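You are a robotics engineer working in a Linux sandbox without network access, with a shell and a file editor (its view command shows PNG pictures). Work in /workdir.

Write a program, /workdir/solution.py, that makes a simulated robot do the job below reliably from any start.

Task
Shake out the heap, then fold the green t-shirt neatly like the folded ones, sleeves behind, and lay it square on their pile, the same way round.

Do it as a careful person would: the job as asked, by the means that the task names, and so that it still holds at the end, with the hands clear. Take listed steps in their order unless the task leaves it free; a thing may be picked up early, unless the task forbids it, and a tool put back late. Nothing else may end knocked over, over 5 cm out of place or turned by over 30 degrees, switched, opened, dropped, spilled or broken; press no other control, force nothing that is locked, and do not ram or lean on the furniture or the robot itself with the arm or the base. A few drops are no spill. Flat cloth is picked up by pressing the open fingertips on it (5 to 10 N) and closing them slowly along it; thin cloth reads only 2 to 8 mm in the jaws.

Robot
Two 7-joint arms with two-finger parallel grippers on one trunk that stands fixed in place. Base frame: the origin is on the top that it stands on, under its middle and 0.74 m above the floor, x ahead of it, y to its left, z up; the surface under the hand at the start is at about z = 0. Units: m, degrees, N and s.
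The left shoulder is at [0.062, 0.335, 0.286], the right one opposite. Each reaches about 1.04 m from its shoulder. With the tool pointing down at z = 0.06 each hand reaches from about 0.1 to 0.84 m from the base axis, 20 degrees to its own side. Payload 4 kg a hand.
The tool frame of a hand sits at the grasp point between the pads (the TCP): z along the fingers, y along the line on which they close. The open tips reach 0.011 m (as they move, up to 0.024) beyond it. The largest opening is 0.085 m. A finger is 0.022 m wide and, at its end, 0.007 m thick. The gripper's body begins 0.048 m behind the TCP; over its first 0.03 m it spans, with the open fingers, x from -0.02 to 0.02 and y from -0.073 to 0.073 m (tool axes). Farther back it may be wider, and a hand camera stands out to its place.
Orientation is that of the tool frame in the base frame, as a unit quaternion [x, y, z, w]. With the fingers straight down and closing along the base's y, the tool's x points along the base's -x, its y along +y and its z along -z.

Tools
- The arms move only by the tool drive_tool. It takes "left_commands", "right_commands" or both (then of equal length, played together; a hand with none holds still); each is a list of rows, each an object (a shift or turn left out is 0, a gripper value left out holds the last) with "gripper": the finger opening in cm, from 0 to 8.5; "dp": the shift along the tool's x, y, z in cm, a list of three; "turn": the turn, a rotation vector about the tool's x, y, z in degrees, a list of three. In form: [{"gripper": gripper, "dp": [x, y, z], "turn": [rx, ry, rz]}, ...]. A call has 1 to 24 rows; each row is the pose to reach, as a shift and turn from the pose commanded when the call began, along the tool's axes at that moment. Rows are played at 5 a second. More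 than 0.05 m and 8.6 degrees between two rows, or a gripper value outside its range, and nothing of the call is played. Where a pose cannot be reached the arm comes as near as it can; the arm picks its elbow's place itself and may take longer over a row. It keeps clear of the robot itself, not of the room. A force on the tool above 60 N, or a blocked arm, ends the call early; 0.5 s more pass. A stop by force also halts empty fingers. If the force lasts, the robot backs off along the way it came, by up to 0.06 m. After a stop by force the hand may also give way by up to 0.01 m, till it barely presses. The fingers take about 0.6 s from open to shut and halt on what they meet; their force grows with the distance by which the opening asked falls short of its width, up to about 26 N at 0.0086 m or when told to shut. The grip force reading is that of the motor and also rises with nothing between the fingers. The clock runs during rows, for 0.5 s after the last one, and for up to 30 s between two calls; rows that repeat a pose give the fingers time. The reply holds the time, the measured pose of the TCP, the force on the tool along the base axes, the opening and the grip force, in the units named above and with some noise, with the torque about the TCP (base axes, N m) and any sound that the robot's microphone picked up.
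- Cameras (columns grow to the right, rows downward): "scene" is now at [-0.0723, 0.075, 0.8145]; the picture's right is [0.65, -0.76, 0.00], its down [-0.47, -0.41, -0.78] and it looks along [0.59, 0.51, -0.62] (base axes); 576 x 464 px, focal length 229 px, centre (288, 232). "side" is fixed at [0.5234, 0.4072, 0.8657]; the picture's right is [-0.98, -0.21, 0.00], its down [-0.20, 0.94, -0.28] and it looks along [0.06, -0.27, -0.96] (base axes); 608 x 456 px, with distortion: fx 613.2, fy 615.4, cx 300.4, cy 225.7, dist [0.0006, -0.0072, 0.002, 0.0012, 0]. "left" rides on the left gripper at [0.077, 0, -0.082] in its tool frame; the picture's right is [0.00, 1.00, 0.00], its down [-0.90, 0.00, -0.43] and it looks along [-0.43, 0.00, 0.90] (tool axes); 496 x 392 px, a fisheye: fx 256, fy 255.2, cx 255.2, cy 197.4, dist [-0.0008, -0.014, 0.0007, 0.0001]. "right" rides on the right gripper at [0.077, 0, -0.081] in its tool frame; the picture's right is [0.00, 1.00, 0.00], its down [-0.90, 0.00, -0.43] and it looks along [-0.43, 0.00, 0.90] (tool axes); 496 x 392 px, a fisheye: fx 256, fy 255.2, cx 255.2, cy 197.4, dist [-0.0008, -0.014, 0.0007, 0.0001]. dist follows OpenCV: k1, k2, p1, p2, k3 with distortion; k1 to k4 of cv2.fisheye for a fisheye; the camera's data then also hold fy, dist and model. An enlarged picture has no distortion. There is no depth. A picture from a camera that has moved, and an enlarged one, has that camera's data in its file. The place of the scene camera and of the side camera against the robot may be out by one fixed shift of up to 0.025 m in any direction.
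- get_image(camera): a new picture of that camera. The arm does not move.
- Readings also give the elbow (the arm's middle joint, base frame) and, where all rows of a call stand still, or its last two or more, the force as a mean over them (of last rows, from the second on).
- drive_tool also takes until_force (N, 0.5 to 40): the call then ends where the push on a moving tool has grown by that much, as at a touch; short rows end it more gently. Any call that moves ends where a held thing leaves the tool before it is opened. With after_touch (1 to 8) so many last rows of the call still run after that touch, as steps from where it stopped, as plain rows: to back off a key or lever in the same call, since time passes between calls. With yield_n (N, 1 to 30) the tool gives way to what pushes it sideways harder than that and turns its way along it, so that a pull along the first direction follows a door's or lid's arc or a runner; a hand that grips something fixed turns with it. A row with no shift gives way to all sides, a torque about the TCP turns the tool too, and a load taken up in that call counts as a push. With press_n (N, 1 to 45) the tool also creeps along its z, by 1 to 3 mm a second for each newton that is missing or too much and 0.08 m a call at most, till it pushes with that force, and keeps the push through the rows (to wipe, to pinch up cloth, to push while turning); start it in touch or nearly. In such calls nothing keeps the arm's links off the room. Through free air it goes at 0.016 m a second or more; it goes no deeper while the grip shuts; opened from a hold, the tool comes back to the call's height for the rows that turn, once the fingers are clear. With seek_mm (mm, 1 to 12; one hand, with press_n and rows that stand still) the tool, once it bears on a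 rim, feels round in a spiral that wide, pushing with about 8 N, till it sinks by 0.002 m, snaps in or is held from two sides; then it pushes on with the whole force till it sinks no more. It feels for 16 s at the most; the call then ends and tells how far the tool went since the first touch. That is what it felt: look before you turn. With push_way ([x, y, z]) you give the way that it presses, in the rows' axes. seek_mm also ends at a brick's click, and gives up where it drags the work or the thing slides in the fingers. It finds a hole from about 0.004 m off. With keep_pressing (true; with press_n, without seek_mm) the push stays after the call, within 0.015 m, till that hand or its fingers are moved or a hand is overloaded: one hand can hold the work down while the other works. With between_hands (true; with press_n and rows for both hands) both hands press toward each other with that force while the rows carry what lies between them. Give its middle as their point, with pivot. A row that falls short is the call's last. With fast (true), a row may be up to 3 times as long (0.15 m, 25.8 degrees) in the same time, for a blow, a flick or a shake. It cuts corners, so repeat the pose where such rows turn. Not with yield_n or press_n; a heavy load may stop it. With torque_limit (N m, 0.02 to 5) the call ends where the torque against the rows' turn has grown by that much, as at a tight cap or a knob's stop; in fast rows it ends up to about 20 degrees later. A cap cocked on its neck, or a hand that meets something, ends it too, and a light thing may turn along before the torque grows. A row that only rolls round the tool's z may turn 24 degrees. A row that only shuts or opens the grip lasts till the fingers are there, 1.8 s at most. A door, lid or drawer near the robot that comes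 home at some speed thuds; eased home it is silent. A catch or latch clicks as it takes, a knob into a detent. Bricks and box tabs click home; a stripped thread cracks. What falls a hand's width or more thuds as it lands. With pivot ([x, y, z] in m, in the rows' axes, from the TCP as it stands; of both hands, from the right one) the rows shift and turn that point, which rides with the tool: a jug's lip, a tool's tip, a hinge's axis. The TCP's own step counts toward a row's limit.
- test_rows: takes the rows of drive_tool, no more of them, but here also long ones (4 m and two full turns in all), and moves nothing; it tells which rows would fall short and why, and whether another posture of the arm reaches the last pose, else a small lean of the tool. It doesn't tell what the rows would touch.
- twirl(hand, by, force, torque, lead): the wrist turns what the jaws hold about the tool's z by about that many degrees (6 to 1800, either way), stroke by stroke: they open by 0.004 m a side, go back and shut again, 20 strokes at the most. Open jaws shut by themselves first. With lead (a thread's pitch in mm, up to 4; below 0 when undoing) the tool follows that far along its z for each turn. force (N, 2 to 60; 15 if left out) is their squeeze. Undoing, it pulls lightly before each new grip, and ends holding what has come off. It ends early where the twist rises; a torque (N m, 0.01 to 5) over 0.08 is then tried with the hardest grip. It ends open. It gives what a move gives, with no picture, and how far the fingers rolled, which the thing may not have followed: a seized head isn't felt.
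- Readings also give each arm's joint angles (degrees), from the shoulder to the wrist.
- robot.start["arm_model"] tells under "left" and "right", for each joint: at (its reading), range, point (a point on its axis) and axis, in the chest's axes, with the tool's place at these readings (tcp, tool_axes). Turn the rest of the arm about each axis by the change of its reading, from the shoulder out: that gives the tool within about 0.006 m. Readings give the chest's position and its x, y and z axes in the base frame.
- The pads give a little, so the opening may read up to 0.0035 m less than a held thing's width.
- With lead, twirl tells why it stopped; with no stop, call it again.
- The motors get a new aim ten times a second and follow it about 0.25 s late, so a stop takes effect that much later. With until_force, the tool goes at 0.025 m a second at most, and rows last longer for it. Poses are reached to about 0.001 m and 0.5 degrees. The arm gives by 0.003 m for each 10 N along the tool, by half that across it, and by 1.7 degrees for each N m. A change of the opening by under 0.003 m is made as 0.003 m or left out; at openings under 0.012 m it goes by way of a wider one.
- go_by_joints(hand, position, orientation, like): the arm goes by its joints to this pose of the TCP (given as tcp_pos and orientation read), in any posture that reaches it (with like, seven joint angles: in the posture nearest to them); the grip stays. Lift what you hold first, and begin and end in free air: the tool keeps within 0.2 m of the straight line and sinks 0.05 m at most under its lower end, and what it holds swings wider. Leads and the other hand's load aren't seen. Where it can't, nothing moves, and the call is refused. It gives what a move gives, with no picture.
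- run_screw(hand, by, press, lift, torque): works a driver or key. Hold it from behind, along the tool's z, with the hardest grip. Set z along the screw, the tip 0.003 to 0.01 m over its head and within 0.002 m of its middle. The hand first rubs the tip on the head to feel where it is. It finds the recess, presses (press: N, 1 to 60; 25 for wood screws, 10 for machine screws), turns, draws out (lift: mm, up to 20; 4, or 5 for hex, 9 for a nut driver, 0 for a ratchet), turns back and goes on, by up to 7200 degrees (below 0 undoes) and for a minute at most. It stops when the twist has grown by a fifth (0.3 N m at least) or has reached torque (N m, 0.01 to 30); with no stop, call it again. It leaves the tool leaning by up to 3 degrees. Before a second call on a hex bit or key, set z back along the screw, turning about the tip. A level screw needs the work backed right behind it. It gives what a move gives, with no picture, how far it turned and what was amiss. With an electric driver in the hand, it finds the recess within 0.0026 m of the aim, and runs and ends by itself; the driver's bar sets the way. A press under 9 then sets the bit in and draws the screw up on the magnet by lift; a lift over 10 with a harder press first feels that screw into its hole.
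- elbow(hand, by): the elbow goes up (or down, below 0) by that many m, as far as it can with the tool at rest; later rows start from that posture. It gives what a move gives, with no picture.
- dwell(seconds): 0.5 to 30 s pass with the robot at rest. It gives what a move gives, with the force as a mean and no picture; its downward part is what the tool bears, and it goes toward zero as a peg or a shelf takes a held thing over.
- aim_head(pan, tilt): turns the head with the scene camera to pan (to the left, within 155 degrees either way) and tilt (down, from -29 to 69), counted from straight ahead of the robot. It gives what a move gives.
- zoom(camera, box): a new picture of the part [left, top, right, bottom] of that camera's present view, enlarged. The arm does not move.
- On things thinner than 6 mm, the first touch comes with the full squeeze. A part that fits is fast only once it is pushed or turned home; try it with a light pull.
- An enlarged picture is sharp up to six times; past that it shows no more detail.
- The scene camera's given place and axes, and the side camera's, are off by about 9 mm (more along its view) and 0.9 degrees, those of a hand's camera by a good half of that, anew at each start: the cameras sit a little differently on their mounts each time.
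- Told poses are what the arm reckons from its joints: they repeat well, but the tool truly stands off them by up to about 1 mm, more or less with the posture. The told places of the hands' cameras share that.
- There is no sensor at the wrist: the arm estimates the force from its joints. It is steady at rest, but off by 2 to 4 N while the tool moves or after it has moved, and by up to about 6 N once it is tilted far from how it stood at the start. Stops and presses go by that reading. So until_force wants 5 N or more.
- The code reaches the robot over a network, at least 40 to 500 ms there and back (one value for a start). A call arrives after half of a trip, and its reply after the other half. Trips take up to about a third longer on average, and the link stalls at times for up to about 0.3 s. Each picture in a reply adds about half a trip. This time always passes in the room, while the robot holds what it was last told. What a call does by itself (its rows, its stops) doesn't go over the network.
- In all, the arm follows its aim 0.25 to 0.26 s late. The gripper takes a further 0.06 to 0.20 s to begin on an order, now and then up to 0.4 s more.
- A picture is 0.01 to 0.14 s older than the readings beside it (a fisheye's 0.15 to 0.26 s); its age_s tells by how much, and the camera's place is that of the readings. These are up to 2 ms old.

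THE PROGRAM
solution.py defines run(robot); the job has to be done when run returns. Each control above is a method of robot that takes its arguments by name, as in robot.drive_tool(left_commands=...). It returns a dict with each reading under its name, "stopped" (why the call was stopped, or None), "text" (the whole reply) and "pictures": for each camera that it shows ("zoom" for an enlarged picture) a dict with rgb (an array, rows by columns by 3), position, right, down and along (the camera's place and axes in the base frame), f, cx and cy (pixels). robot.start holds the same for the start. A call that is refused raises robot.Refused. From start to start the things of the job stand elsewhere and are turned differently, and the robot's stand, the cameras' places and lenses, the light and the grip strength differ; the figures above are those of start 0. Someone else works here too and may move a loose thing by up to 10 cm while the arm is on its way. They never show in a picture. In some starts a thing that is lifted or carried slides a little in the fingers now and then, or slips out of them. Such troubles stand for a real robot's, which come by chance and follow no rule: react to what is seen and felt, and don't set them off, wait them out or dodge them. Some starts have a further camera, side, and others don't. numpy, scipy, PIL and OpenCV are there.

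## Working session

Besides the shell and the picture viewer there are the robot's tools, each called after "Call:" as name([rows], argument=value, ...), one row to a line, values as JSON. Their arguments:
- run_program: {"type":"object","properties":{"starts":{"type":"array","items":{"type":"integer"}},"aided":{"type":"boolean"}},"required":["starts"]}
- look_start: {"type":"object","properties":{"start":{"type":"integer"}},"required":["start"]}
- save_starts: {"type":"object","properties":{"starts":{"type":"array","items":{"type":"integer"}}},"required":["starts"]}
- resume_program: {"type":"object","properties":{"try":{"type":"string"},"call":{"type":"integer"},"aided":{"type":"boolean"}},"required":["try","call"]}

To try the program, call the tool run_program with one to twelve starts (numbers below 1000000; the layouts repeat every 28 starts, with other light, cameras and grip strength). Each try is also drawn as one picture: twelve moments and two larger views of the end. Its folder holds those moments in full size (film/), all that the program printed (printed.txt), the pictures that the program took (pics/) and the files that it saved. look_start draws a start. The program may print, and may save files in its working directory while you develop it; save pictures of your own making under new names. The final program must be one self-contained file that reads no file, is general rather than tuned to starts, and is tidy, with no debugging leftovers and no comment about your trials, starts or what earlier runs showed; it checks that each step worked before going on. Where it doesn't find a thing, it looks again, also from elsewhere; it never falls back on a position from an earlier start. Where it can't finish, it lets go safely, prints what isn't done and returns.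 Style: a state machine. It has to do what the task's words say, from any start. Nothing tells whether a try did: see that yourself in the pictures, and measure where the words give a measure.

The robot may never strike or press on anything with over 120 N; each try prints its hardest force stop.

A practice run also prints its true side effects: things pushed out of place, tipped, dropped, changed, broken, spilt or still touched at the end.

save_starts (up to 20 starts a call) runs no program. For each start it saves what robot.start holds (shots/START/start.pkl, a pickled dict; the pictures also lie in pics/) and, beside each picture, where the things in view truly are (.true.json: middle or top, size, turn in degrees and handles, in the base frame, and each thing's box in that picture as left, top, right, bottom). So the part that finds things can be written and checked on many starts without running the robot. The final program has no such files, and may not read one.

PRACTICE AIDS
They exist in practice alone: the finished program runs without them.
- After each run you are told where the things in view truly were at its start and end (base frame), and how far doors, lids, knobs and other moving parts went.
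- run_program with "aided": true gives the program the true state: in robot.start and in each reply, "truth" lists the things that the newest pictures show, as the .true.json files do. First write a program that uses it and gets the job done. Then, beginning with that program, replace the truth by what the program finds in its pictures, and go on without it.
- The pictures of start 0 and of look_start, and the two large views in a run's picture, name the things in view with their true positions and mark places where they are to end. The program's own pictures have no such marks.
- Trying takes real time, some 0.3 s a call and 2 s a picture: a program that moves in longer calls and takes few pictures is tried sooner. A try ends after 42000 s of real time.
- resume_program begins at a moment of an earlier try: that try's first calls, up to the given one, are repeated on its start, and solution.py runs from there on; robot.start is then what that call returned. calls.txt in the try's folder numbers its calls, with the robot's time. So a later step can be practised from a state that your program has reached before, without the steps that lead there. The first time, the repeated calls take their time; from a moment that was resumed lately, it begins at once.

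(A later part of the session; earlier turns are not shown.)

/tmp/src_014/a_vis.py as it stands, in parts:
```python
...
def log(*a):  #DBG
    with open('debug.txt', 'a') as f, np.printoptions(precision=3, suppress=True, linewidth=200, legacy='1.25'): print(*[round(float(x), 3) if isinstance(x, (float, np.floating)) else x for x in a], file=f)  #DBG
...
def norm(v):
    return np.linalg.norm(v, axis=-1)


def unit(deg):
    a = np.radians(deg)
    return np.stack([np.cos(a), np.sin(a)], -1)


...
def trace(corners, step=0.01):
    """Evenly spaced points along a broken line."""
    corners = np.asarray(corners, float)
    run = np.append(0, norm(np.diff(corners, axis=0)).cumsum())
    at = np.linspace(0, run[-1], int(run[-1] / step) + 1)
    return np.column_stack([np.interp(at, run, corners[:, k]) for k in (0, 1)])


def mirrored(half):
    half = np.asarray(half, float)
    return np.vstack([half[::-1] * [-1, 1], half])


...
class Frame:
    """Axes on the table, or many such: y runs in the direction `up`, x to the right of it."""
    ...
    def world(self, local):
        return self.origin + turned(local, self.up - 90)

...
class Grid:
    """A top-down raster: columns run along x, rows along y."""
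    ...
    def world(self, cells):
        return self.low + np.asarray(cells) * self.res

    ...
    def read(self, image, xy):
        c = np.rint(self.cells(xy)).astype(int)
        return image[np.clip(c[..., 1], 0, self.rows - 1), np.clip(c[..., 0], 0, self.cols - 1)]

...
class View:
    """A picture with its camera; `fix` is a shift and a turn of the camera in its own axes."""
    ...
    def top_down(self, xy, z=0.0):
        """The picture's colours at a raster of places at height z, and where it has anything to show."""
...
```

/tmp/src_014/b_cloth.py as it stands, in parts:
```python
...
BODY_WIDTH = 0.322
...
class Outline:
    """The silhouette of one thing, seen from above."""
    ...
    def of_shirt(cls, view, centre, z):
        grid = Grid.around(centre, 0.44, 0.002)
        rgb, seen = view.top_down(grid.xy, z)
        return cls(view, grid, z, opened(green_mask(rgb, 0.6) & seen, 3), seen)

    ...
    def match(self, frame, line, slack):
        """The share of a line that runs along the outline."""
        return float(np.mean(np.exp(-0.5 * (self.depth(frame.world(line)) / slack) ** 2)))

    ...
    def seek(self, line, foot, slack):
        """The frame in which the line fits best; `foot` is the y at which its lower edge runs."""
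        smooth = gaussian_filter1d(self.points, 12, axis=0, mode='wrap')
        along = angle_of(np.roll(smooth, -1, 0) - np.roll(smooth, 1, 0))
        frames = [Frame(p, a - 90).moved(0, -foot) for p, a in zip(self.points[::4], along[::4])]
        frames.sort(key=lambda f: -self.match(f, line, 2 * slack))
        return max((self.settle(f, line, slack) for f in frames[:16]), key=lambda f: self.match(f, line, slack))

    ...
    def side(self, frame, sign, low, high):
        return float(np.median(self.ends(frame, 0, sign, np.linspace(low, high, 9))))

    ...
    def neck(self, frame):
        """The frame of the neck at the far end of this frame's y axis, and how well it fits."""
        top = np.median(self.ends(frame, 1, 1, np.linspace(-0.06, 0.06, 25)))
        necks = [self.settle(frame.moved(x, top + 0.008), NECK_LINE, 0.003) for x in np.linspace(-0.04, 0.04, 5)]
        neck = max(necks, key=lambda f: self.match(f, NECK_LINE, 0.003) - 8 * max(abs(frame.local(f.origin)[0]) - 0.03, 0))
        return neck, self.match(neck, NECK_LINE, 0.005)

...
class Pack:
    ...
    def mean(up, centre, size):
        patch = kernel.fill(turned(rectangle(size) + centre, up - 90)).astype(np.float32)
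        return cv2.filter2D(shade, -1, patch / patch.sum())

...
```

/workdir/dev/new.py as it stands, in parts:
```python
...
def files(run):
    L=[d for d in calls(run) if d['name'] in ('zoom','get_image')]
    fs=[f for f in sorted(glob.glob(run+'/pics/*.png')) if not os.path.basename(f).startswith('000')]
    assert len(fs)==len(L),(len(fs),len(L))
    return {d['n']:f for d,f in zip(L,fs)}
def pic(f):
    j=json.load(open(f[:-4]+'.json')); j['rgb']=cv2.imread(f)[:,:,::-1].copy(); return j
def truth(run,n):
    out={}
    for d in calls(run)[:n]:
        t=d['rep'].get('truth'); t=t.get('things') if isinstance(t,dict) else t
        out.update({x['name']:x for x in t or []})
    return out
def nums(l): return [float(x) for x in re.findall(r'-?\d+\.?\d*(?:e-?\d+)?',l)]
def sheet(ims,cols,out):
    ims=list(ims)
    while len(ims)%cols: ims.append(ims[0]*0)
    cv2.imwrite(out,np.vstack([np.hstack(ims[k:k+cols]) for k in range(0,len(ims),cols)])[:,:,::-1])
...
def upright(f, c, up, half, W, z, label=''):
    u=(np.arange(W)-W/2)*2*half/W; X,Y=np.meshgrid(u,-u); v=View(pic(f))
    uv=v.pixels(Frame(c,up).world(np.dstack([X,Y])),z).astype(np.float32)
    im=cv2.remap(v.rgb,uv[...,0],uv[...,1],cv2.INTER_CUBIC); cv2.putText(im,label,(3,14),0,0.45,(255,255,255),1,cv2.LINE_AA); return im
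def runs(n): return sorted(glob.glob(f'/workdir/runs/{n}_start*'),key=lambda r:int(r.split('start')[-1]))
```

View /workdir/view/a.jpg

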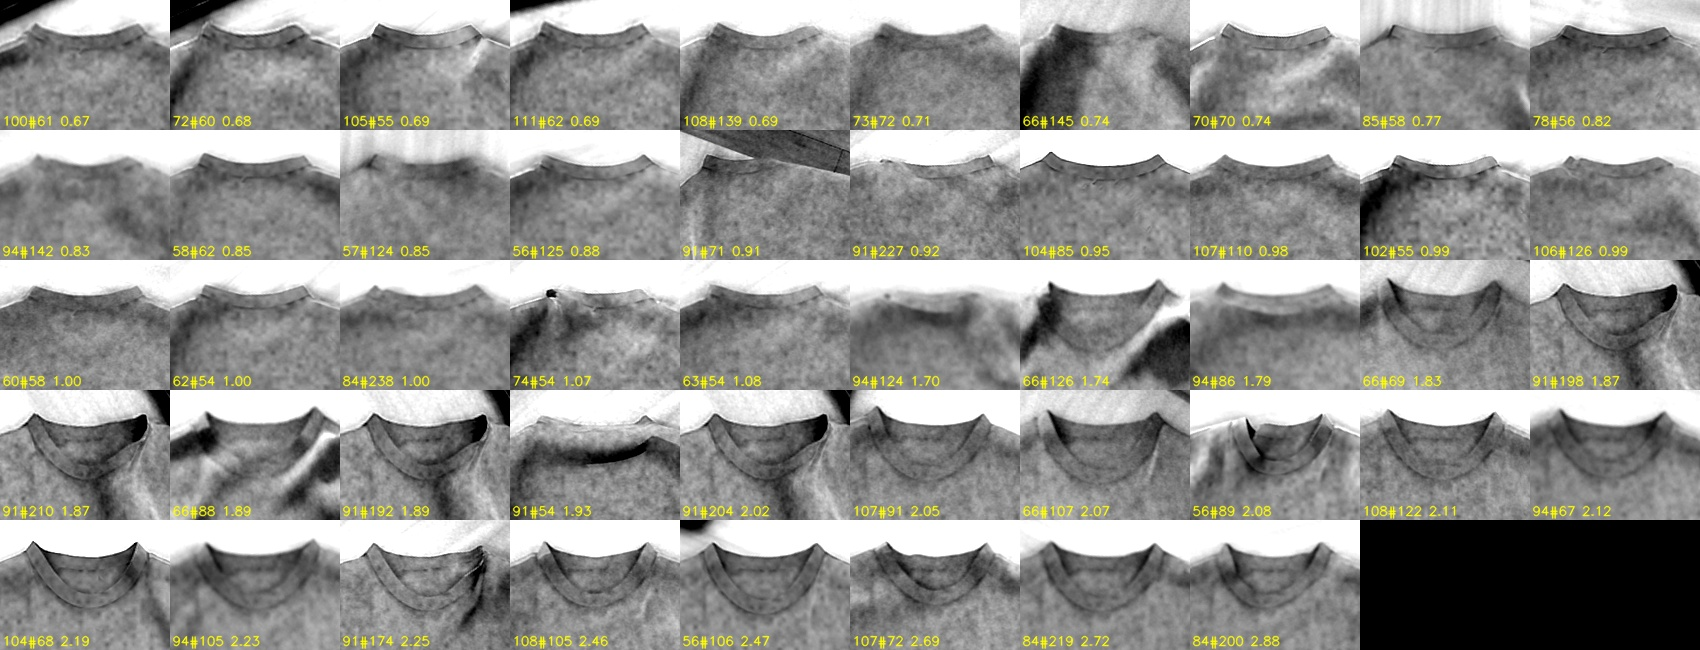

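```bash
cd /workdir && cat > dev/mark2.py <<'E'
from new import *
import pickle
D=[d for d in pickle.load(open('/tmp/inspects.pkl','rb')) if d['open']]
def marks(view,neck,z):
    local = Grid((-0.09, -0.1), (0.09, 0.0), 0.001)
    grey = np.log(view.top_down(neck.world(local.xy), z)[0].astype(np.float32).sum(2) + 20)
    dark = cv2.GaussianBlur(grey, (0, 0), 4.0) - cv2.GaussianBlur(grey, (0, 0), 1.0)
    dark = np.clip(dark / (1.48 * np.median(np.abs(dark[:60])) + 1e-4), -3, 3)
    out=[]
    for a0,lo,mode in ((205,0.036,'mean'),(205,0.042,'mean'),(205,0.036,'min3'),(205,0.04,'min3'),(200,0.04,'min3'),(205,0.04,'ends'),(205,0.04,'band')):
        arc, deep = unit(np.linspace(a0, 540-a0, 60)), np.arange(lo, 0.0661, 0.001)[:, None, None]
        best=(0,0,0)
        for shift, wide in itertools.product(np.arange(-0.012, 0.0121, 0.002), np.arange(0.036, 0.0581, 0.002)):
            inner = arc * np.dstack([np.full_like(deep, wide), deep]) + [shift, 0]
            v=local.read(dark, inner) + local.read(dark, inner + 0.0135 * arc)
            if mode=='band': v=v-local.read(dark, inner + 0.007 * arc)
            seg=v.reshape(len(deep),3,20).mean(2)
            sc={'mean':seg.mean(1),'band':seg.mean(1),'min3':seg.min(1),'ends':seg[:,[0,2]].mean(1)}[mode]
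            best=max(best,(sc.max(),deep[sc.argmax(),0,0],wide))
        out.append(best[0])
        if mode=='mean' and lo==0.036: dp=best[1:]
    return out,dp
down={('94',124),('94',86),('91',54)}
R=[]
for d in D:
    up=d['mark']>1.45 and (d['s'],d['n']) not in down
    m,dp=marks(View(pic(d['f'])),Frame(*d['neck']),0.004); R.append((up,m))
    if d['mark']>1.45: print(d['s'],d['n'],up,np.round(m,2),np.round(dp,3))
U=np.array([m for u,m in R if u]); W=np.array([m for u,m in R if not u])
print('up min',U.min(0).round(2),'\nup med',np.median(U,0).round(2),'\ndown max',W.max(0).round(2),'\ndown med',np.median(W,0).round(2))
E
python3 dev/mark2.py
```

```text
56 89 True [2.08 2.08 1.27 1.27 1.19 2.44 2.31] [0.044 0.036]
56 106 True [2.47 2.47 1.95 1.95 2.11 2.78 2.8 ] [0.056 0.04 ]
66 69 True [1.83 1.83 1.45 1.45 1.41 2.04 2.37] [0.046 0.044]
66 88 True [1.89 1.89 1.17 1.17 1.2  2.3  2.61] [0.044 0.05 ]
66 107 True [2.07 2.07 1.69 1.69 1.65 2.22 2.59] [0.054 0.044]
66 126 True [1.74 1.74 1.13 1.13 1.2  2.09 1.95] [0.052 0.044]
84 200 True [2.88 2.88 2.57 2.57 2.48 3.   3.33] [0.049 0.036]
84 219 True [2.72 2.72 2.28 2.28 2.29 3.12 3.27] [0.052 0.042]
91 54 False [1.93 1.93 1.69 1.69 1.32 1.76 2.72] [0.047 0.058]
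91 174 True [2.25 2.25 1.65 1.65 1.96 2.42 2.82] [0.05 0.04]
91 192 True [1.89 1.89 1.2  1.2  1.39 1.83 2.69] [0.046 0.044]
91 198 True [1.87 1.87 1.28 1.28 1.38 1.97 2.74] [0.046 0.044]
91 204 True [2.02 2.02 1.31 1.31 1.47 2.17 2.73] [0.046 0.044]
91 210 True [1.87 1.87 1.29 1.29 1.59 2.05 2.56] [0.048 0.046]
94 67 True [2.12 2.12 1.86 1.86 1.86 2.25 2.57] [0.047 0.042]
94 86 False [1.79 1.51 1.49 1.49 1.36 2.   1.93] [0.04  0.036]
94 105 True [2.23 2.23 1.93 1.93 2.01 2.51 2.78] [0.05 0.04]
94 124 False [1.7  0.97 1.48 1.06 1.11 2.05 1.72] [0.036 0.038]
104 68 True [2.19 2.19 1.67 1.67 1.85 2.57 2.31] [0.05 0.04]
107 72 True [2.69 2.69 2.39 2.39 2.32 2.88 3.45] [0.044 0.04 ]
107 91 True [2.05 2.05 1.73 1.73 1.89 2.28 2.44] [0.051 0.044]
108 105 True [2.46 2.46 2.15 2.15 2.2  2.66 2.77] [0.047 0.04 ]
108 122 True [2.11 2.11 1.64 1.64 1.73 2.44 2.34] [0.052 0.04 ]
up min [1.74 1.74 1.13 1.13 1.19 1.83 1.95] 
up med [2.09 2.09 1.66 1.66 1.79 2.36 2.65] 
down max [1.93 1.93 1.69 1.69 1.36 2.05 2.72] 
down med [0.89 0.84 0.62 0.62 0.62 1.11 1.43]
```

```bash
cd /workdir && cat > dev/hem2.py <<'E'
from new import *
import pickle
D=pickle.load(open('/tmp/inspects.pkl','rb'))
SHORT=trace(mirrored([(0,0),(BODY_WIDTH/2-0.003,0.004),(BODY_WIDTH/2-0.004,0.09)]))
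ims=[]
for d in D:
    if d['open']: continue
    v=View(pic(d['f'])); o=Outline.of_shirt(v,d['c'],0.004)
    if o.area<0.05: continue
    h=o.seek(SHORT,0.0,0.008); fit=o.match(h,SHORT,0.01); w=o.side(h,1,0.015,0.04)-o.side(h,-1,0.015,0.04)
    old=Frame(*d['hemf']); new=fit>0.8 and abs(w-BODY_WIDTH)<0.035
    if fit>0.66 and (not d['hem'] or norm(old.origin-h.origin)>0.02 or fit<0.88):
        im=upright(d['f'],h.world((0,0.15)),h.up,0.3,200,0.004,f"{d['s']}#{d['n']} {fit:.2f} {w:.3f} {'Y' if d['hem'] else 'n'}")
        for p in SHORT: cv2.circle(im,(int(100+p[0]/0.003),int(100-(p[1]-0.15)/0.003)),1,(255,0,0),-1)
        ims.append((fit,im))
ims.sort(key=lambda x:-x[0]); print(len(ims)); sheet([i for _,i in ims[:45]],9,'/workdir/view/a.jpg')
E
python3 dev/hem2.py
```

```text
28
```

View /workdir/view/a.jpg

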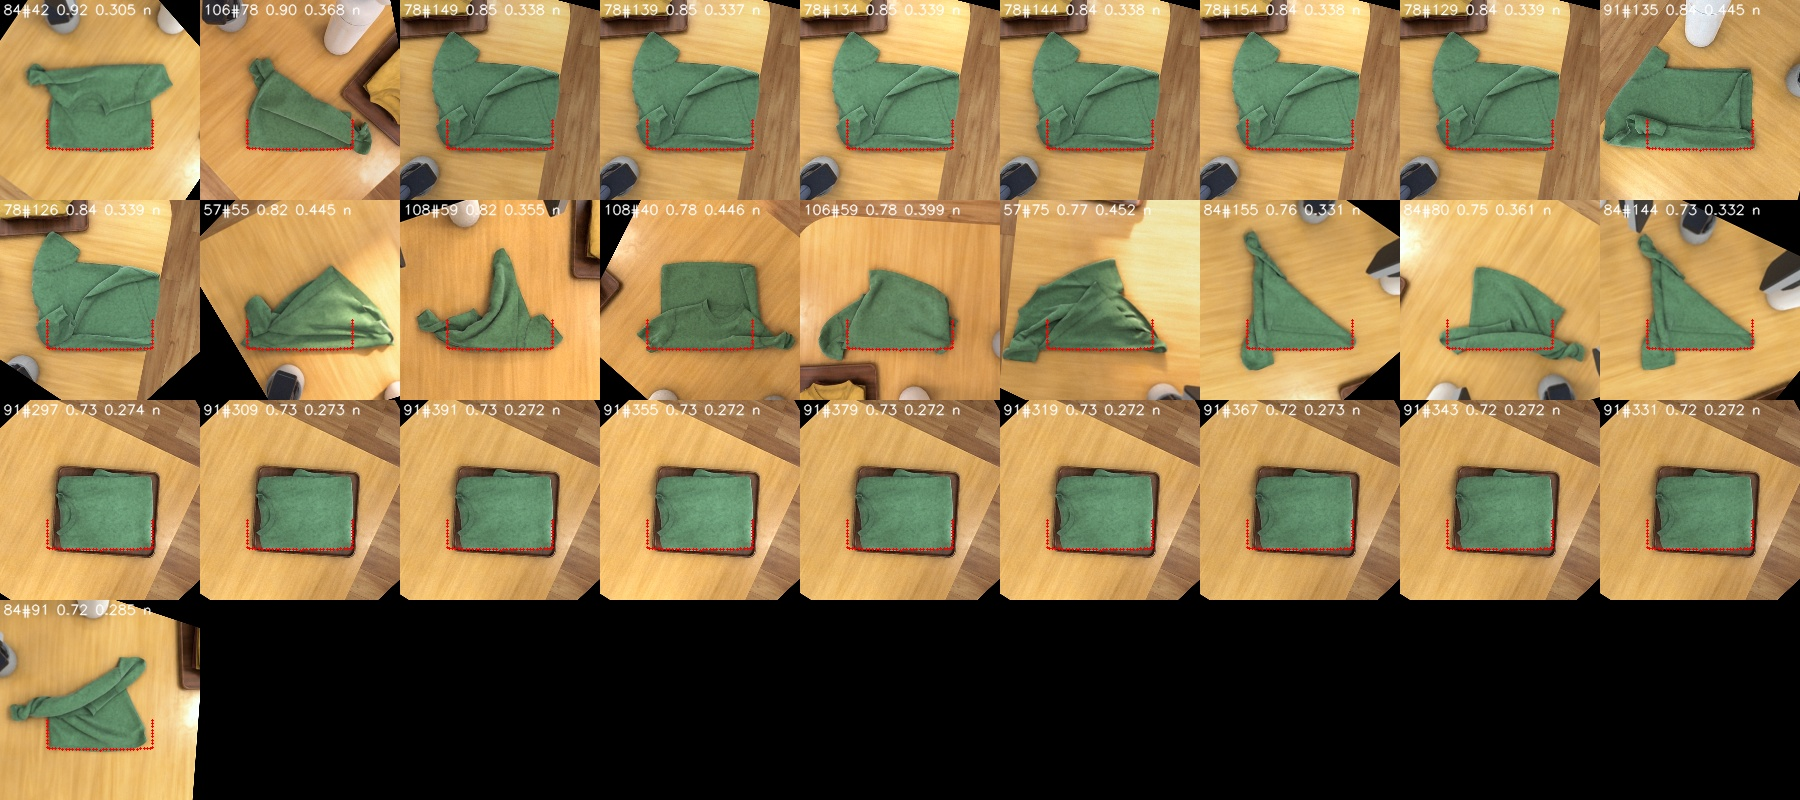

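```bash
cd /workdir && python3 - <<'E'
import sys; sys.path.insert(0,'dev')
from new import *
for run in runs('013'):
    for l in open(run+'/debug.txt'):
        if l.startswith('RESULT'):
            n=int(l.split()[-1]); T=truth(run,n); t=T.get('green t-shirt',{})
            print(l.strip()[7:95], '|', {k:v for k,v in t.items() if k in('size','top_z','turn','turned','turn_deg')})
            break
print({k:v for k,v in T['green t-shirt'].items()})
print(truth(run,12).get('folded yellow t-shirt'))
E
awk '/STATE fetch /{c++} c>=1&&c<=2' runs/014_start91/debug.txt | cut -c1-170 | head -50
```

```text
57 lay 1 [0.027, 0.06, 0.016, 0.0, 0.008] err [0.001 0.006 1.843] size 0.212 0.251 stray | {'top_z': 0.088}
58 lay 1 [0.036, 0.03, 0.016, 0.025, 0.008] err [-0.001  0.006 -0.278] size 0.202 0.237  | {'top_z': 0.082}
60 lay 1 [0.027, 0.03, 0.008, 0.0, 0.008] err [-0.001  0.012  0.896] size 0.202 0.238 st | {'top_z': 0.085}
62 lay 1 [0.027, 0.06, 0.016, 0.025, 0.008] err [ 0.009  0.007 -3.834] size 0.204 0.249  | {'top_z': 0.083}
70 lay 1 [0.036, 0.03, 0.008, 0.025, 0.0] err [-0.002  0.009 -0.792] size 0.192 0.243 st | {'top_z': 0.084}
72 lay 1 [0.036, 0.06, 0.016, 0.0, 0.0] err [-0.006  0.005  3.094] size 0.193 0.236 stra | {'top_z': 0.084}
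73 lay 1 [0.036, 0.03, 0.016, 0.0, 0.0] err [0.002 0.011 0.519] size 0.2 0.238 stray 0.0 | {'top_z': 0.089}
74 lay 1 [0.027, 0.06, 0.008, 0.025, 0.008] err [-0.001  0.01  -1.61 ] size 0.217 0.242  | {'top_z': 0.078}
{'name': 'green t-shirt', 'centre': [0.525, 0.17, 0.058], 'corners': [[0.396, 0.24, 0.069], [0.478, 0.041, 0.064], [0.657, 0.118, 0.063], [0.596, 0.292, 0.059]], 'top_z': 0.078, 'own_corners': [[0.457, 0.091, 0.059], [0.42, 0.254, 0.042], [0.448, 0.156, 0.056], [0.49, 0.151, 0.057]], 'lies_open': 0.34, 'neck': [0.415, 0.119, 0.048]}
{'name': 'folded yellow t-shirt', 'centre': [0.188, 0.524, 0.037], 'size': [0.189, 0.229, 0.021], 'yaw': -128.0, 'tilt': 0, 'foot_top_z': [0.027, 0.048]}
STATE fetch 787.1
DRAG 0.045
headings ((56.24479642158493, False, -15.0),)
pinch {'right': array([  0.448,   0.01 ,   0.054, -15.   ,   0.   ,   0.   ,   0.051])} 0.04
  #299 go_by_joints real 11 clock 792.1  
        l 0 [0.4496, 0.5554, 0.304] F [2.6, 0.9, 0.8] w 0.085 0.1 [-29, 19, 1, 82, 0, 77, 31]
  #300 go_by_joints real 15 clock 797.4  
        r 0 [0.4483, 0.0109, 0.1935] F [0.1, -3.3, -0.3] w 0.085 0.0 [40, 33, -1, 81, 0, 65, -56]
  #301 drive_tool real 4 clock 798.5  {'fast': False}
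        r 2 [0.448, 0.0094, 0.1282] F [-0.1, -2.0, 1.3] w 0.051 0.0 [40, 37, -1, 87, 0, 54, -57]
  #302 get_image real 2 clock None  
still 0.073 1.0
  #303 drive_tool real 20 clock 801.5  {'until_force': 12}
        r 6 [0.4479, 0.01, 0.078] F [0.4, -0.6, 0.5] w 0.051 0.0 [40, 42, 0, 90, 0, 47, -57]
  #304 drive_tool real 51 clock 803.4  {'press_n': 7}
        r 4 [0.4476, 0.0102, 0.0699] F [0.7, 0.1, 0.3] w 0.0 30.9 [40, 42, 0, 90, 0, 47, -57]
FAILED fetch the right hand holds no cloth 
  #305 drive_tool real 41 clock 805.5  {'fast': False}
        r 6 [0.4558, 0.0105, 0.1102] F [1.4, -1.0, 0.0] w 0.022 0.0 [40, 40, 0, 86, 0, 53, -56]
STATE inspect 805.5
  #306 drive_tool real 5 clock 807.1  {'fast': True}
        r 2 [0.4557, 0.0097, 0.1843] F [-0.1, -1.7, 1.1] w 0.085 0.0 [39, 34, 0, 81, 0, 63, -56]
  #307 go_by_joints real 17 clock 812.4  
        r 0 [0.4497, -0.5554, 0.304] F [0.4, -0.8, -0.3] w 0.085 0.0 [-28, 19, 2, 82, 0, 77, 30]
  #308 go_by_joints real 10 clock 815.6  
        l 0 [0.4506, 0.1744, 0.4289] F [2.0, 2.0, 0.7] w 0.085 0.1 [18, 9, -3, 73, 0, 89, 0]
  #309 zoom real 2 clock None  
LOOK inspect call 309 area 0.062 True
SHIRT hem 0.646 width 0.272 neck 0.825 len 0.24 skew 12.208 mark 0.954 at [0.546 0.038] 126.839
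  #310 get_image real 3 clock None  
GLANCE call 310 1.0 [ 0.001 -0.   ] 0.0
STATE fetch 815.6
DRAG 0.038
headings ((82.91818260884128, False, -110.0),)
pinch {'left': array([   0.363,    0.175,    0.054, -110.   ,    0.   ,    0.   ,    0.051])} 0.04
  #311 go_by_joints real 17 clock 821.8  
        l 0 [0.3624, 0.175, 0.1938] F [3.9, 1.3, 0.1] w 0.085 0.1 [5, 14, -25, 114, 7, 52, 74]
  #312 drive_tool real 4 clock 822.9  {'fast': False}
        l 2 [0.3627, 0.1752, 0.1284] F [2.0, 3.4, 0.5] w 0.051 0.1 [8, 21, -23, 120, 12, 40, 69]
  #313 get_image real 2 clock None  
still 0.029 1.0
  #314 drive_tool real 28 clock 825.9  {'until_force': 12}
        l 6 [0.3637, 0.1751, 0.0773] F [2.3, 2.3, 0.7] w 0.051 0.0 [12, 28, -19, 123, 17, 30, 65]
  #315 drive_tool real 53 clock 828.0  {'press_n': 7}
        l 4 [0.3634, 0.1753, 0.0721] F [2.2, 1.4, 1.1] w 0.0 30.8 [12, 29, -18, 124, 18, 29, 64]
FAILED fetch the left hand holds no cloth 
  #316 drive_tool real 33 clock 830.4  {'fast': False}
        l 6 [0.3713, 0.1746, 0.1123] F [2.9, 1.0, -1.8] w 0.022 0.0 [9, 24, -22, 120, 14, 37, 68]
STATE inspect 830.4
  #317 drive_tool real 4 clock 832.0  {'fast': True}
```

```bash
cd /workdir && cat > dev/packs2.py <<'E'
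from new import *
ims=[]
for run in runs(sys.argv[1]):
    s=run.split('start')[-1]; F=files(run); txt=open(run+'/debug.txt').read().split('\n'); fresh=False
    for k,l in enumerate(txt):
        if l.startswith('STATE fold_hem'): fresh=True
        m=re.match(r'LOOK inspect_pack call (\d+)',l)
        if m and fresh and txt[k+1].startswith('PACK'):
            fresh=False; p=nums(txt[k+1]); fr=Frame(p[:2],p[2])
            im=upright(F[int(m.group(1))],fr.world((0,0.115)),fr.up,0.15,300,0.012,f"{s} {p[3]:.3f}x{p[4]:.3f} st {p[5]:.3f} n {p[6]:.3f}")
            for y in np.arange(0,0.26,0.02): cv2.line(im,(0,int(265-y*1000)),(8,int(265-y*1000)),(255,0,0) if abs(y-0.2)<1e-6 else (0,0,0),1)
            ims.append(im)
sheet(ims,6,'/workdir/view/a.jpg')
E
python3 dev/packs2.py 014
```

```text
(no output)
```

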